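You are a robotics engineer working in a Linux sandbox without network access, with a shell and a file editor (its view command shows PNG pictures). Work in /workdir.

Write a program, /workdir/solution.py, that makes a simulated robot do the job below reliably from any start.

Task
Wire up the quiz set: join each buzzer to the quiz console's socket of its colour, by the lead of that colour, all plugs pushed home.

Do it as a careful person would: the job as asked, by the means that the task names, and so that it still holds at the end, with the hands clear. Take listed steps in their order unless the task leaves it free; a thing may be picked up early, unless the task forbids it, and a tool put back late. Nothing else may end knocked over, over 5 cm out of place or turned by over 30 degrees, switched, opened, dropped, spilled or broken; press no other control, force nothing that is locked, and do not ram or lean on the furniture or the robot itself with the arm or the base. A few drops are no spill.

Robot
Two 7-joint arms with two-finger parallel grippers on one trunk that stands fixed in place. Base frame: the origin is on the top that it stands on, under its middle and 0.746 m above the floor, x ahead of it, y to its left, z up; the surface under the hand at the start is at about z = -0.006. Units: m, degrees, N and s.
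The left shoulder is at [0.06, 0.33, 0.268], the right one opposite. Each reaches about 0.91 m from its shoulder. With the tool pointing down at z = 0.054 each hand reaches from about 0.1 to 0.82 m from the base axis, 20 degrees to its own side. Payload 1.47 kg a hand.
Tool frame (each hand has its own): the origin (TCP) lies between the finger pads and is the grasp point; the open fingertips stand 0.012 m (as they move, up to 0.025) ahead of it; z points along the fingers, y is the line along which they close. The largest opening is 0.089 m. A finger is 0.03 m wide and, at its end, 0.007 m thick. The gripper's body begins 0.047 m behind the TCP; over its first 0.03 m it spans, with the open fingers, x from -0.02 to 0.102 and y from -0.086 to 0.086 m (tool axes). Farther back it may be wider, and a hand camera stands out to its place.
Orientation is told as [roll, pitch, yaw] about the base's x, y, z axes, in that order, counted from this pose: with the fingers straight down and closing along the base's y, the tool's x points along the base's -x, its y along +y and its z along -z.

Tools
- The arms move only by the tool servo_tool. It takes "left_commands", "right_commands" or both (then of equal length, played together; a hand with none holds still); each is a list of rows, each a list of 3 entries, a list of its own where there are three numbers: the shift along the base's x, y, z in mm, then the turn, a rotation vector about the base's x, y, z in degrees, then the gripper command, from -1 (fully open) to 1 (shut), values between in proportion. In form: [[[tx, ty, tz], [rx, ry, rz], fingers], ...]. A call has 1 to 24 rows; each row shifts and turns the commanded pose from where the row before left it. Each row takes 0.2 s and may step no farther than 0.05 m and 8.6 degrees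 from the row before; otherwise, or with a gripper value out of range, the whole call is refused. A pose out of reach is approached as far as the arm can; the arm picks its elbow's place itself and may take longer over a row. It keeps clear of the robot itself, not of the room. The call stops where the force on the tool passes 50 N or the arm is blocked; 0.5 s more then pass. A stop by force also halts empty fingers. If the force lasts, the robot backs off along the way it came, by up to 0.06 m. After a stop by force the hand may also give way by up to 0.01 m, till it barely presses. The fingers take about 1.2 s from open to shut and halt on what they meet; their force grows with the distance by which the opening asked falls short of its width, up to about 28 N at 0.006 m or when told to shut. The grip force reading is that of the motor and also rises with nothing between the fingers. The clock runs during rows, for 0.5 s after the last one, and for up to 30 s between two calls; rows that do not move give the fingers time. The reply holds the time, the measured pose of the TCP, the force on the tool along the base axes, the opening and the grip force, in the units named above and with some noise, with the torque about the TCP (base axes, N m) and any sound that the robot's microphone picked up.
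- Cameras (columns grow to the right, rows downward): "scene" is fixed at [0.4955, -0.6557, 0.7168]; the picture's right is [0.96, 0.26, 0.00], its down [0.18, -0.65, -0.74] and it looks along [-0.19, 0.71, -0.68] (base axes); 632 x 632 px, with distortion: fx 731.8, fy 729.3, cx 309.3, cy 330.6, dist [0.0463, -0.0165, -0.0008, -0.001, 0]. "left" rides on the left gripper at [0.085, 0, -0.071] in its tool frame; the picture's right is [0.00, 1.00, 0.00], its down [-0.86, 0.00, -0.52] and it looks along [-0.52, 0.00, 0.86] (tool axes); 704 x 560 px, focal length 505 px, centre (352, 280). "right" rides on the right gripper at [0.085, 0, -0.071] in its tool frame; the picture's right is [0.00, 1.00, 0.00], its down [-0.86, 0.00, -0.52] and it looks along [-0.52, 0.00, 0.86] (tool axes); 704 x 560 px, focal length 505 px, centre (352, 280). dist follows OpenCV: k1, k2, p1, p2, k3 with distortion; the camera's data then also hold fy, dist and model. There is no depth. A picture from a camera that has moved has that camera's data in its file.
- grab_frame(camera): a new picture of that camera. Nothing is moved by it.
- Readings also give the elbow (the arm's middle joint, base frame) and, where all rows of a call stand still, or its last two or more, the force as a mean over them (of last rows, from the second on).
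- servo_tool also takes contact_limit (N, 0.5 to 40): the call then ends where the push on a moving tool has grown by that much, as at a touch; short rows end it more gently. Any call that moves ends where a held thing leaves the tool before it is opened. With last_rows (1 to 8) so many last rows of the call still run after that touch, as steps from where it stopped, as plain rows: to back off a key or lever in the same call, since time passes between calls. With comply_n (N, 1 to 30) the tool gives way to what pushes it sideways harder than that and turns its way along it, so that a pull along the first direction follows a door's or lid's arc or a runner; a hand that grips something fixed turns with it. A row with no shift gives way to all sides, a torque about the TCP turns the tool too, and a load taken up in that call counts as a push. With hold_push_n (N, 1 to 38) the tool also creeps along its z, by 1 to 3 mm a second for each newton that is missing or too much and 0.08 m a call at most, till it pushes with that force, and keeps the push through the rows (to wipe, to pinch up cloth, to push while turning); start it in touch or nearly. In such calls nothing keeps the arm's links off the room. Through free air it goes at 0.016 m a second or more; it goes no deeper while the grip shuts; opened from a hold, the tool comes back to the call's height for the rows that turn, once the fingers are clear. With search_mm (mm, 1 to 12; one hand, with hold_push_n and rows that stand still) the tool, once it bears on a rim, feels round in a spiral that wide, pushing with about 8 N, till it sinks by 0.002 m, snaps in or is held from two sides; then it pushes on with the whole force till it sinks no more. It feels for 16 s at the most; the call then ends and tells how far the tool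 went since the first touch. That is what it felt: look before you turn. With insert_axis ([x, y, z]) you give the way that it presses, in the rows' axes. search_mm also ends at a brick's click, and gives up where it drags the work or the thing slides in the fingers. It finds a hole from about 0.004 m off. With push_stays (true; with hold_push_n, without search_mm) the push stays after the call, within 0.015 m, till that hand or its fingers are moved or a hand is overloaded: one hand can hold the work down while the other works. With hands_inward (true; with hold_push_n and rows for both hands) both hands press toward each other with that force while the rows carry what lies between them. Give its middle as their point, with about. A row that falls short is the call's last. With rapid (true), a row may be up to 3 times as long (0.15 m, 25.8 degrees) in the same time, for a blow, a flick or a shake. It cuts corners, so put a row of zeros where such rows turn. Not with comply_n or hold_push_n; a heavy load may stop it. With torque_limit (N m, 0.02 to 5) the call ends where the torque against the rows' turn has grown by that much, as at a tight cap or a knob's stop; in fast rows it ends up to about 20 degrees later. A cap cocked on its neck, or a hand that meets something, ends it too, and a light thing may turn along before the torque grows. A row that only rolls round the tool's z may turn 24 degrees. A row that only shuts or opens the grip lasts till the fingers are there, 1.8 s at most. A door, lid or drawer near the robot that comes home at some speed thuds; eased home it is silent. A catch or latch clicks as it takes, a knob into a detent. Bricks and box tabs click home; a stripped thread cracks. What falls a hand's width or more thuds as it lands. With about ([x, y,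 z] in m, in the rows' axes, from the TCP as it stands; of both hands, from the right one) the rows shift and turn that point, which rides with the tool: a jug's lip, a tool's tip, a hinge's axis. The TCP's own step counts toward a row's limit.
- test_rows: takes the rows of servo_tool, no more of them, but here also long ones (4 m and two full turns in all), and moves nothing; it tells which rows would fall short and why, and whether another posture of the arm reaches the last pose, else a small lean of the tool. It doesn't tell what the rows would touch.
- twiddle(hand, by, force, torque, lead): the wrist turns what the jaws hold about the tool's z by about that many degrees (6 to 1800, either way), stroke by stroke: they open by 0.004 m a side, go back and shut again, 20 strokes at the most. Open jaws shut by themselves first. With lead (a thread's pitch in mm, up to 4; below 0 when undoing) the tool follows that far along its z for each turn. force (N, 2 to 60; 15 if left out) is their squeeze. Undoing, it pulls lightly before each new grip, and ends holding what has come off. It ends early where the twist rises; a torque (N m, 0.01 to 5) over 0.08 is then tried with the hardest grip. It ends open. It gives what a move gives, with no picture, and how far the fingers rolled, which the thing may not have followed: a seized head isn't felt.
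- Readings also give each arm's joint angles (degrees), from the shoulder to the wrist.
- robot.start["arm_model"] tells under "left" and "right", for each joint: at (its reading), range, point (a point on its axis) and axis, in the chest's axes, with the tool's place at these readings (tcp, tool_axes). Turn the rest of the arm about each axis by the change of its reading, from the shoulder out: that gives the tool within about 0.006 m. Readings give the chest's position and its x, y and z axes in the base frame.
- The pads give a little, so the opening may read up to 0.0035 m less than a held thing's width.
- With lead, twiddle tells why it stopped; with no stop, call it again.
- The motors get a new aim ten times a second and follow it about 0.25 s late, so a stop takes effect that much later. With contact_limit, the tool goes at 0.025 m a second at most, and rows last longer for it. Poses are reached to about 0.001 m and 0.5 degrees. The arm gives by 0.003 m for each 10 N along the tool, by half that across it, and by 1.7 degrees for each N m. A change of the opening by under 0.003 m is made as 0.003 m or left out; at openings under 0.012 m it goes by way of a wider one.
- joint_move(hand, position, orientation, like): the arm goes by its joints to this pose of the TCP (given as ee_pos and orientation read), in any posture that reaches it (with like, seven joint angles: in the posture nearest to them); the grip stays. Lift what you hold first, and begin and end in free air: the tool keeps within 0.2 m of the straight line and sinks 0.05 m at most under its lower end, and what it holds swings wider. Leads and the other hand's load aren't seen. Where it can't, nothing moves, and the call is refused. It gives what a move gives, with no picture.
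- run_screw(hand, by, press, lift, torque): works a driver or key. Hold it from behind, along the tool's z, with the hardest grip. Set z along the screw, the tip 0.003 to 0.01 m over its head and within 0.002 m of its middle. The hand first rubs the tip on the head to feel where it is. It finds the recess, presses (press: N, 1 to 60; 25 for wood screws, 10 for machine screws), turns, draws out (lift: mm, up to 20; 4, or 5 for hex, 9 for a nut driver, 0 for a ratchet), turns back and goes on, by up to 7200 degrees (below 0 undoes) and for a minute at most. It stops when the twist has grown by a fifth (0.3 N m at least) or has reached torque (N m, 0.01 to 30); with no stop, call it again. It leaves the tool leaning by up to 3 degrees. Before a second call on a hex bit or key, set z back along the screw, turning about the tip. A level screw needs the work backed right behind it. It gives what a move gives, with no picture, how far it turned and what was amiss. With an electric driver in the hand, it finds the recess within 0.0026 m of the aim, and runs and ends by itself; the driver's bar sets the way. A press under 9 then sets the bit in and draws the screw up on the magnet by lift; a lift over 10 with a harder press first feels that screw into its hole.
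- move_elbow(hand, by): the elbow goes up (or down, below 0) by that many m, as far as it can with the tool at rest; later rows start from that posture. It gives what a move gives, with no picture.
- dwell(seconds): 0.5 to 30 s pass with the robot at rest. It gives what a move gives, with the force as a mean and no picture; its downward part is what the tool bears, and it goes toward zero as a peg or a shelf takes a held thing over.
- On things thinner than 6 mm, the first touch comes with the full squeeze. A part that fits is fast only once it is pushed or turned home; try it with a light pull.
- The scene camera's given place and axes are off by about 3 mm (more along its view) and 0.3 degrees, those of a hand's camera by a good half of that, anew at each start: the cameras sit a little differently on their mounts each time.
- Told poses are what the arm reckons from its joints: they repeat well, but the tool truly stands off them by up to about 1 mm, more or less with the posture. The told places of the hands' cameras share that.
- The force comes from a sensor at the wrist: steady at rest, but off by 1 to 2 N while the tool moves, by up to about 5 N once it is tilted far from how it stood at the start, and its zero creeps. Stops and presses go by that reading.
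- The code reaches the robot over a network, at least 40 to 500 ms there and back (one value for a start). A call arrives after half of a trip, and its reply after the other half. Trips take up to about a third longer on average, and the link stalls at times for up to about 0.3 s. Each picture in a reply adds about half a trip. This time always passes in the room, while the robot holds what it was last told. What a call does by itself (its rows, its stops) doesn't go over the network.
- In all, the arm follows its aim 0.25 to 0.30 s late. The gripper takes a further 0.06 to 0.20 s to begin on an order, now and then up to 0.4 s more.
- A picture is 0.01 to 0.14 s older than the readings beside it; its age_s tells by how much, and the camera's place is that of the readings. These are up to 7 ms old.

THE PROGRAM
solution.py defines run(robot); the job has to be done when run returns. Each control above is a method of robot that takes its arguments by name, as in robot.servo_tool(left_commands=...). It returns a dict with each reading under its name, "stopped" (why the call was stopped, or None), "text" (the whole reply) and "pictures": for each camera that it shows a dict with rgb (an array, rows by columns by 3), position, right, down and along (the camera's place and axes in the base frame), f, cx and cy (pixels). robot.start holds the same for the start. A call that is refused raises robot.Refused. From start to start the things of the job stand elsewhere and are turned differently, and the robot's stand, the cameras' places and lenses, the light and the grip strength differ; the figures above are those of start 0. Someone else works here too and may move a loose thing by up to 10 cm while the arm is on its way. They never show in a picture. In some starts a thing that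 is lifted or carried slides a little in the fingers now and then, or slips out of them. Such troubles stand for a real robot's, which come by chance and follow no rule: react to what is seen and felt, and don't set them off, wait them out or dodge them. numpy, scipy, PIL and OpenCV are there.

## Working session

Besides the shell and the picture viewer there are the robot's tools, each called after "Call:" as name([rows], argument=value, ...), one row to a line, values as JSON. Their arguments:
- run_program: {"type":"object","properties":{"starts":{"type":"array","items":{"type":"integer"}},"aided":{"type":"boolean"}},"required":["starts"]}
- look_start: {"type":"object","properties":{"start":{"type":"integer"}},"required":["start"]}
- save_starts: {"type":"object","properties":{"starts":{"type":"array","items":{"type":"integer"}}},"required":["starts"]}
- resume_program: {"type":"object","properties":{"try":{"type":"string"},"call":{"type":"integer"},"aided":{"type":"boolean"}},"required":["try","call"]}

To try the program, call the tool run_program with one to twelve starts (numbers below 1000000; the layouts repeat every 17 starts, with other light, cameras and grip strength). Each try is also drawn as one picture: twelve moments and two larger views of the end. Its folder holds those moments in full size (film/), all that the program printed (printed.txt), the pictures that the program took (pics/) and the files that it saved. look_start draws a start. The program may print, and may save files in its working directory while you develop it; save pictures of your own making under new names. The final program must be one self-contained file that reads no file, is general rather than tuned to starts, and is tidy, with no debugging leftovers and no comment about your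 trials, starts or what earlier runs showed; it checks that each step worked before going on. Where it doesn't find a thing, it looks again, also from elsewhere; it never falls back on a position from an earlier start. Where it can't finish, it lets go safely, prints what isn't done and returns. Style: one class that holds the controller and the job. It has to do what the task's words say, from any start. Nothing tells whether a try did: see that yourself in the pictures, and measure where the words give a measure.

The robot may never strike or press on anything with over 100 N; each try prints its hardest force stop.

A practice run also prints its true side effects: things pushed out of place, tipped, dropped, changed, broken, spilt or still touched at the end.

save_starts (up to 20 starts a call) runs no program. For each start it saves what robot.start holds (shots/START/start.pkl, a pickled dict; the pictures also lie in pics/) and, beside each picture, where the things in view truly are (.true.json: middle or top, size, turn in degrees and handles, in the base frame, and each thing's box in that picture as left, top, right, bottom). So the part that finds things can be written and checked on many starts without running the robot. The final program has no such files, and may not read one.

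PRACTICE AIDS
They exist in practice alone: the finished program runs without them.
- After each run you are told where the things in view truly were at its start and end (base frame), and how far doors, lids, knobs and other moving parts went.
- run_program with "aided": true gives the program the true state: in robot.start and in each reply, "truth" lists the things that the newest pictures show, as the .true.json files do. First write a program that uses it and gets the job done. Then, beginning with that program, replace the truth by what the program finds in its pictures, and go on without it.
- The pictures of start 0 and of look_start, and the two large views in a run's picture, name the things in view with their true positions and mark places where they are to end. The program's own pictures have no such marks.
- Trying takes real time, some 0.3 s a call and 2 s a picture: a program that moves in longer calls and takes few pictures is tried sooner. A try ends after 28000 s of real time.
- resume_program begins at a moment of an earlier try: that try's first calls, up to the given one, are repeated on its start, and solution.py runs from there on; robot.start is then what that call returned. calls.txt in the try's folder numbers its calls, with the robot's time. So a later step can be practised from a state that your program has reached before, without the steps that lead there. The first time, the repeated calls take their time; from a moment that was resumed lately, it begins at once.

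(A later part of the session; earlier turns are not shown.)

View /workdir/view/g1.png

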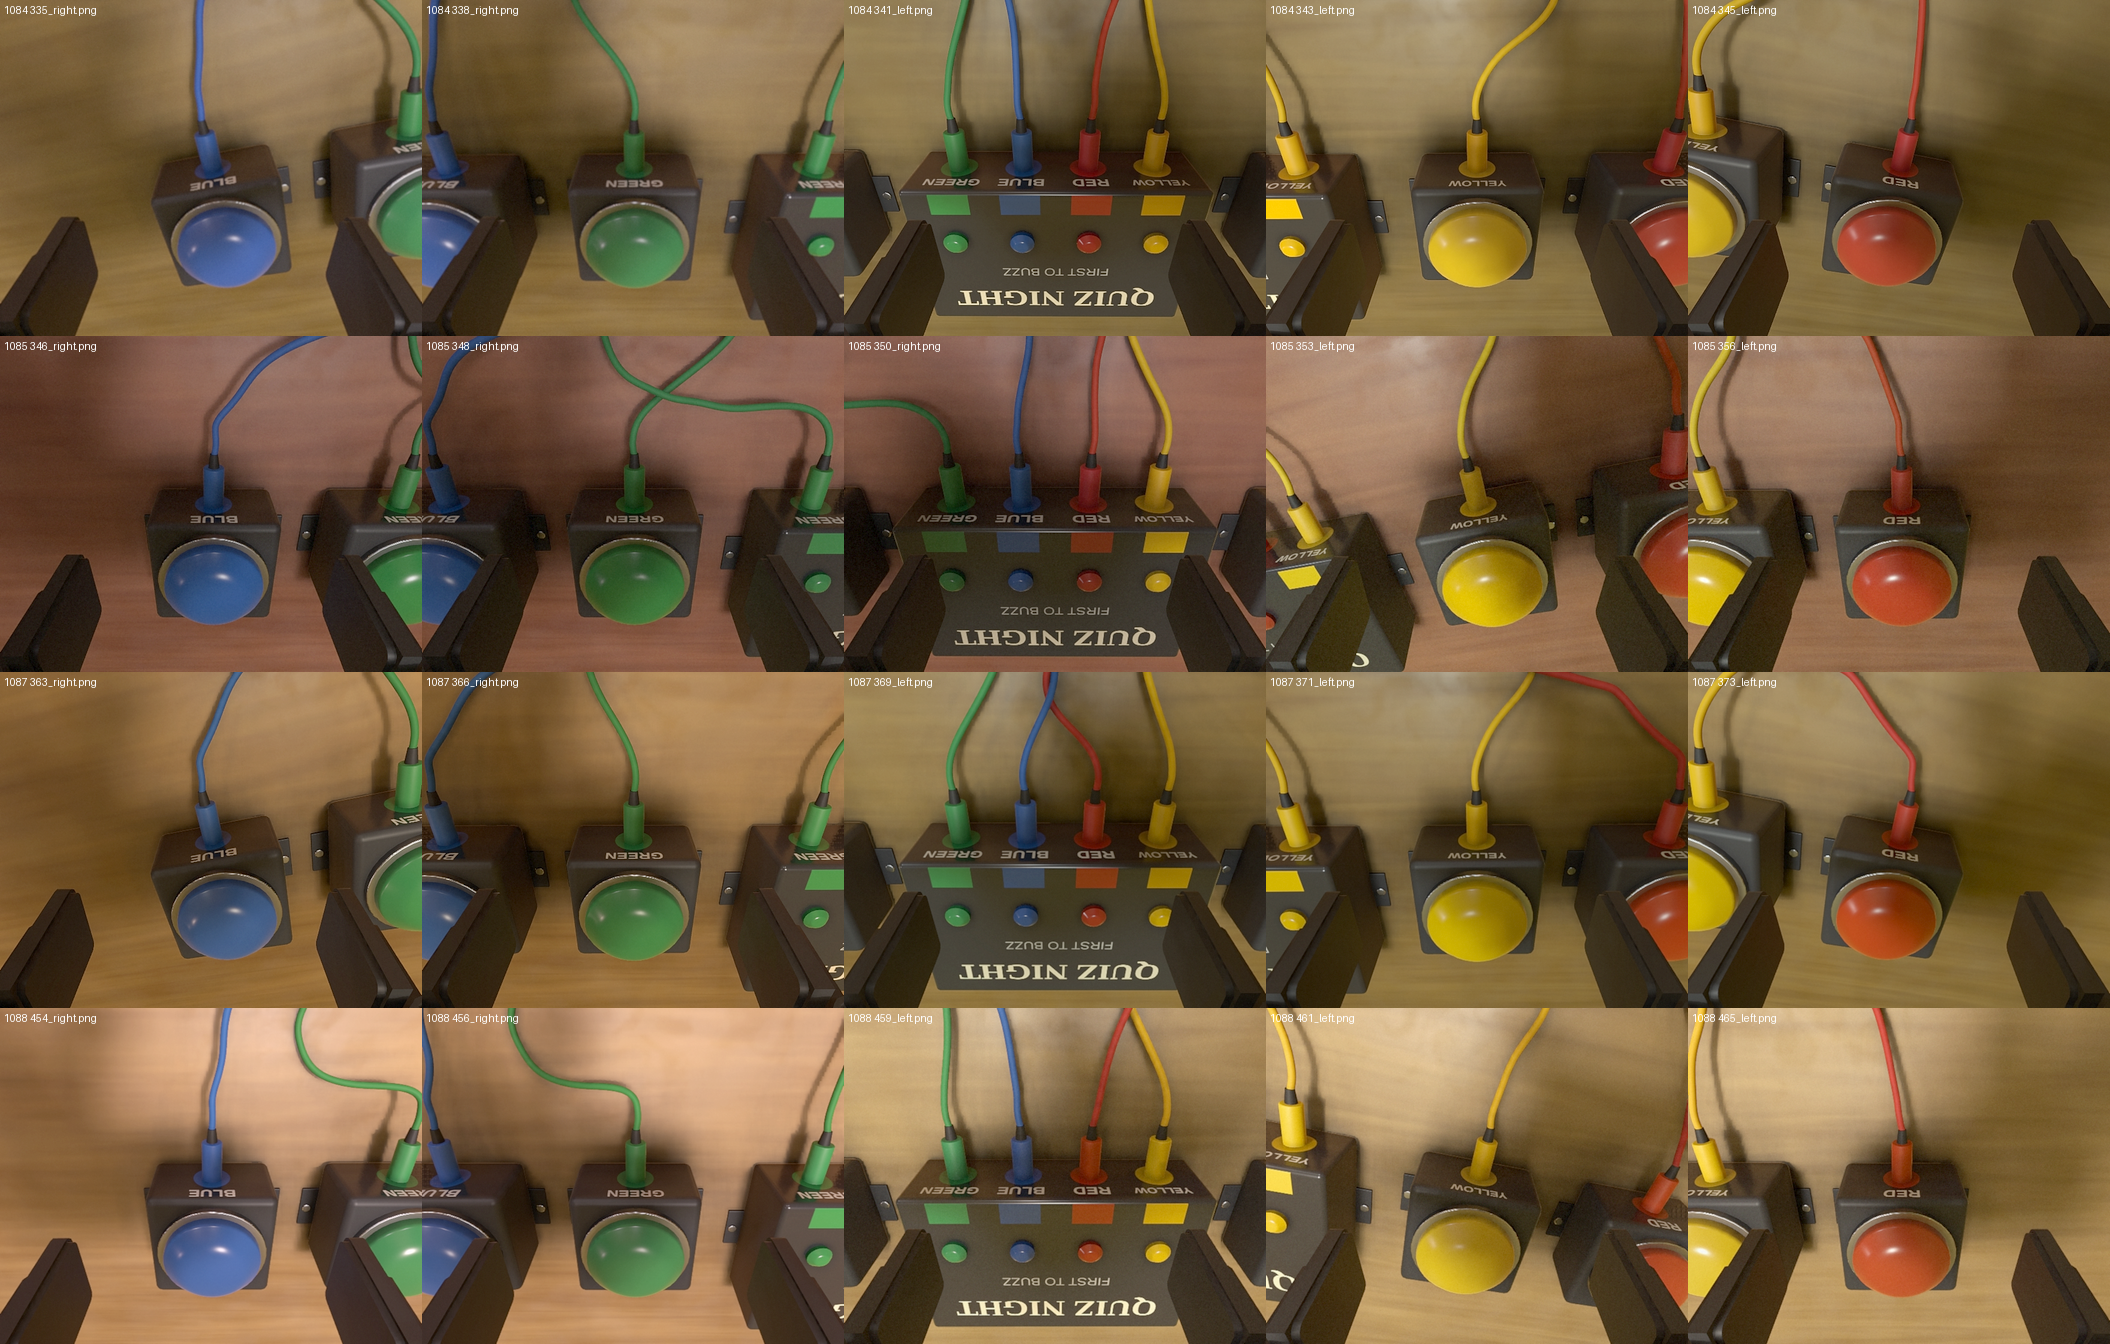

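View /workdir/view/g2.png

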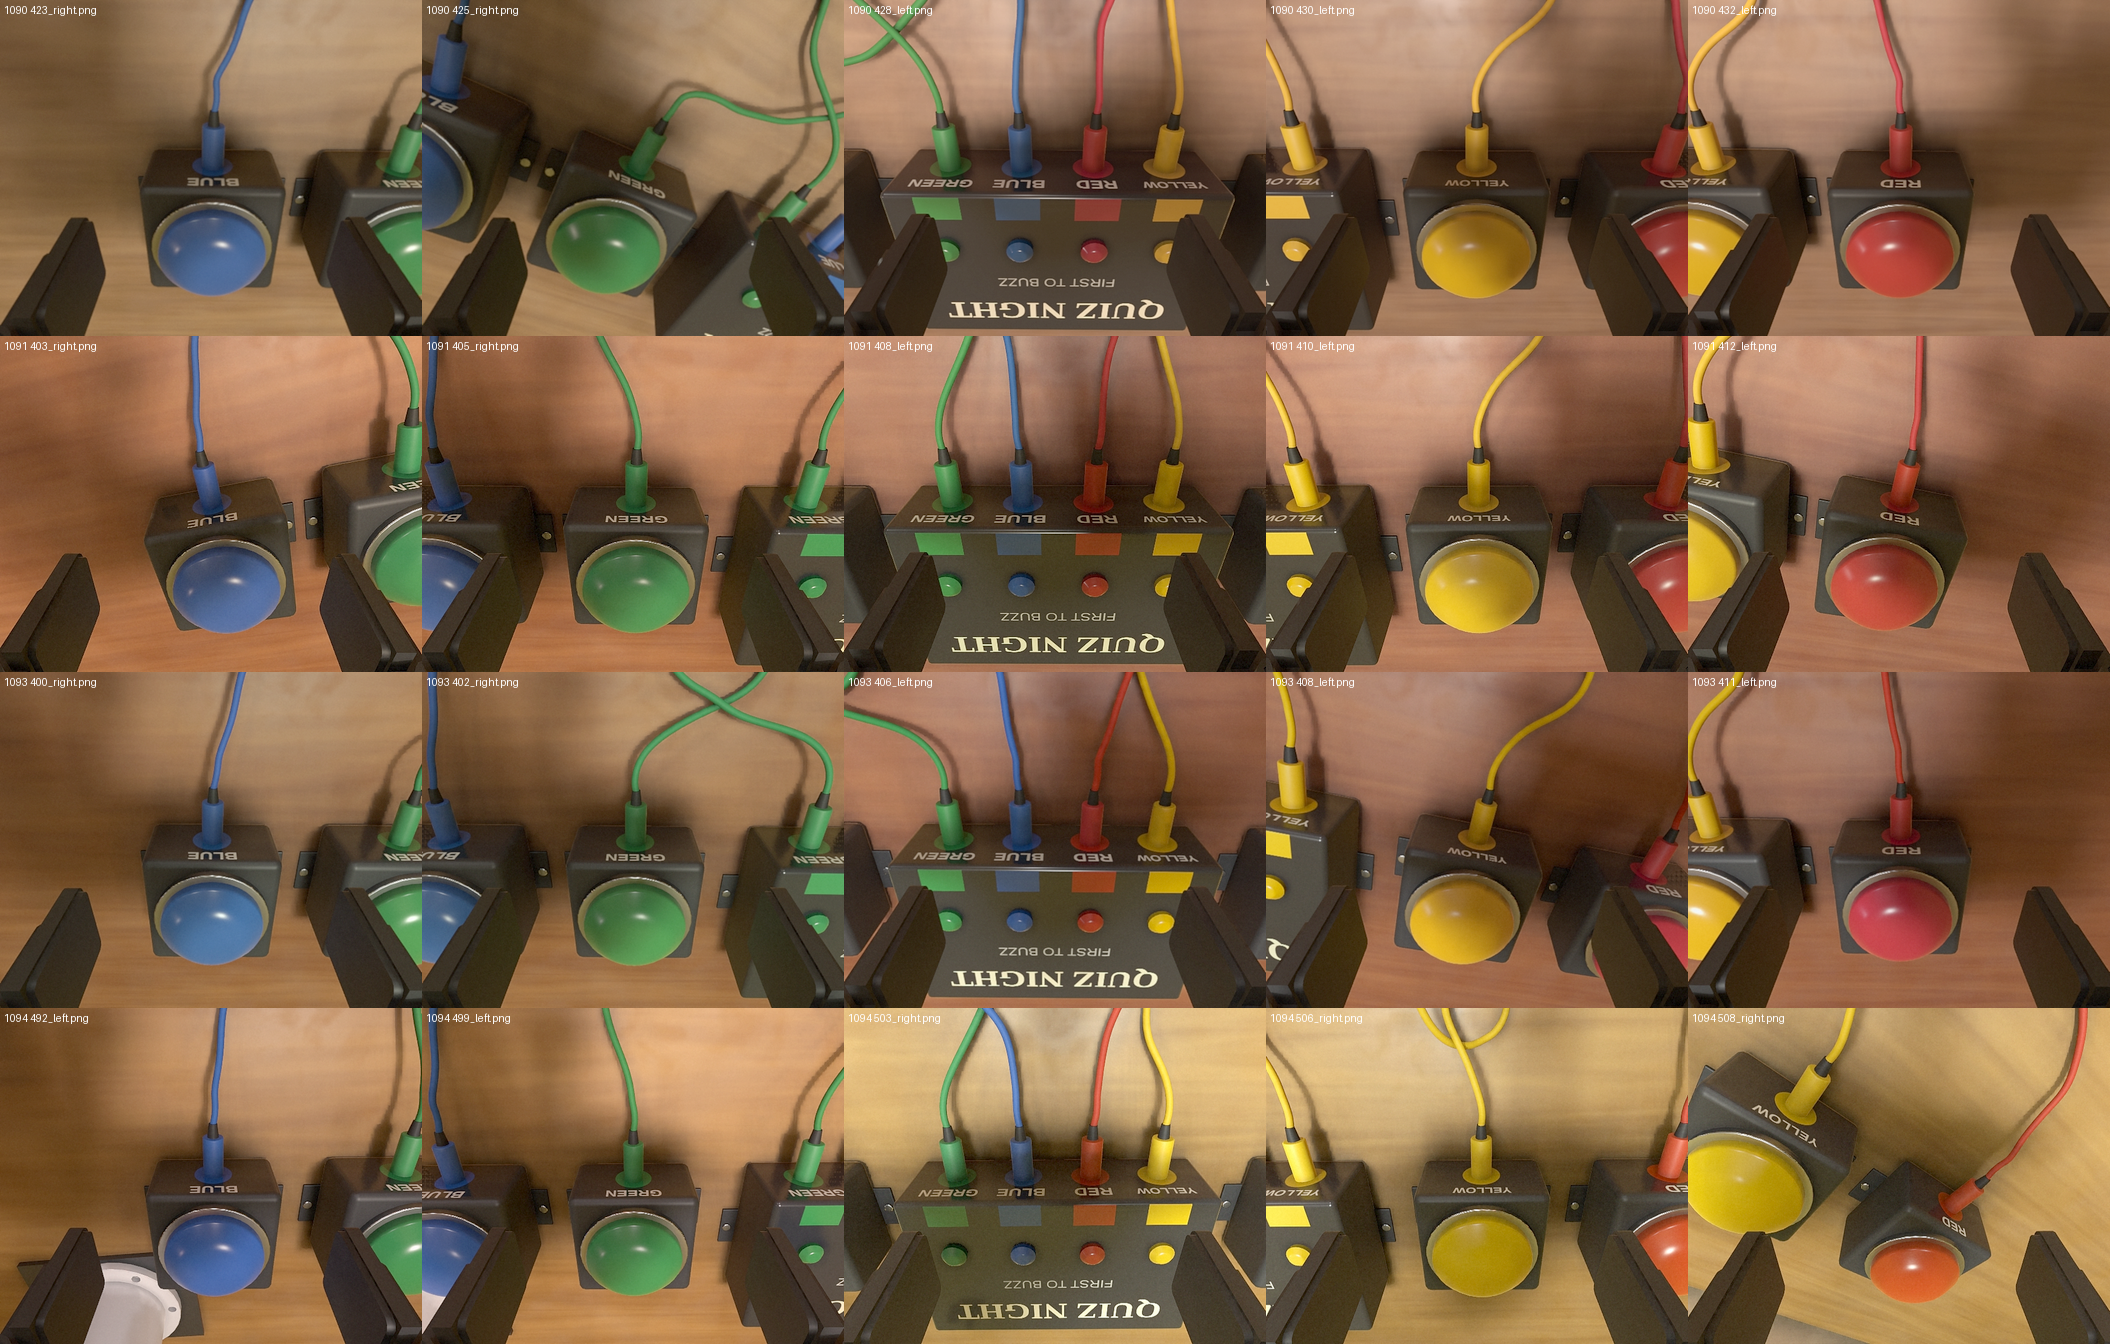

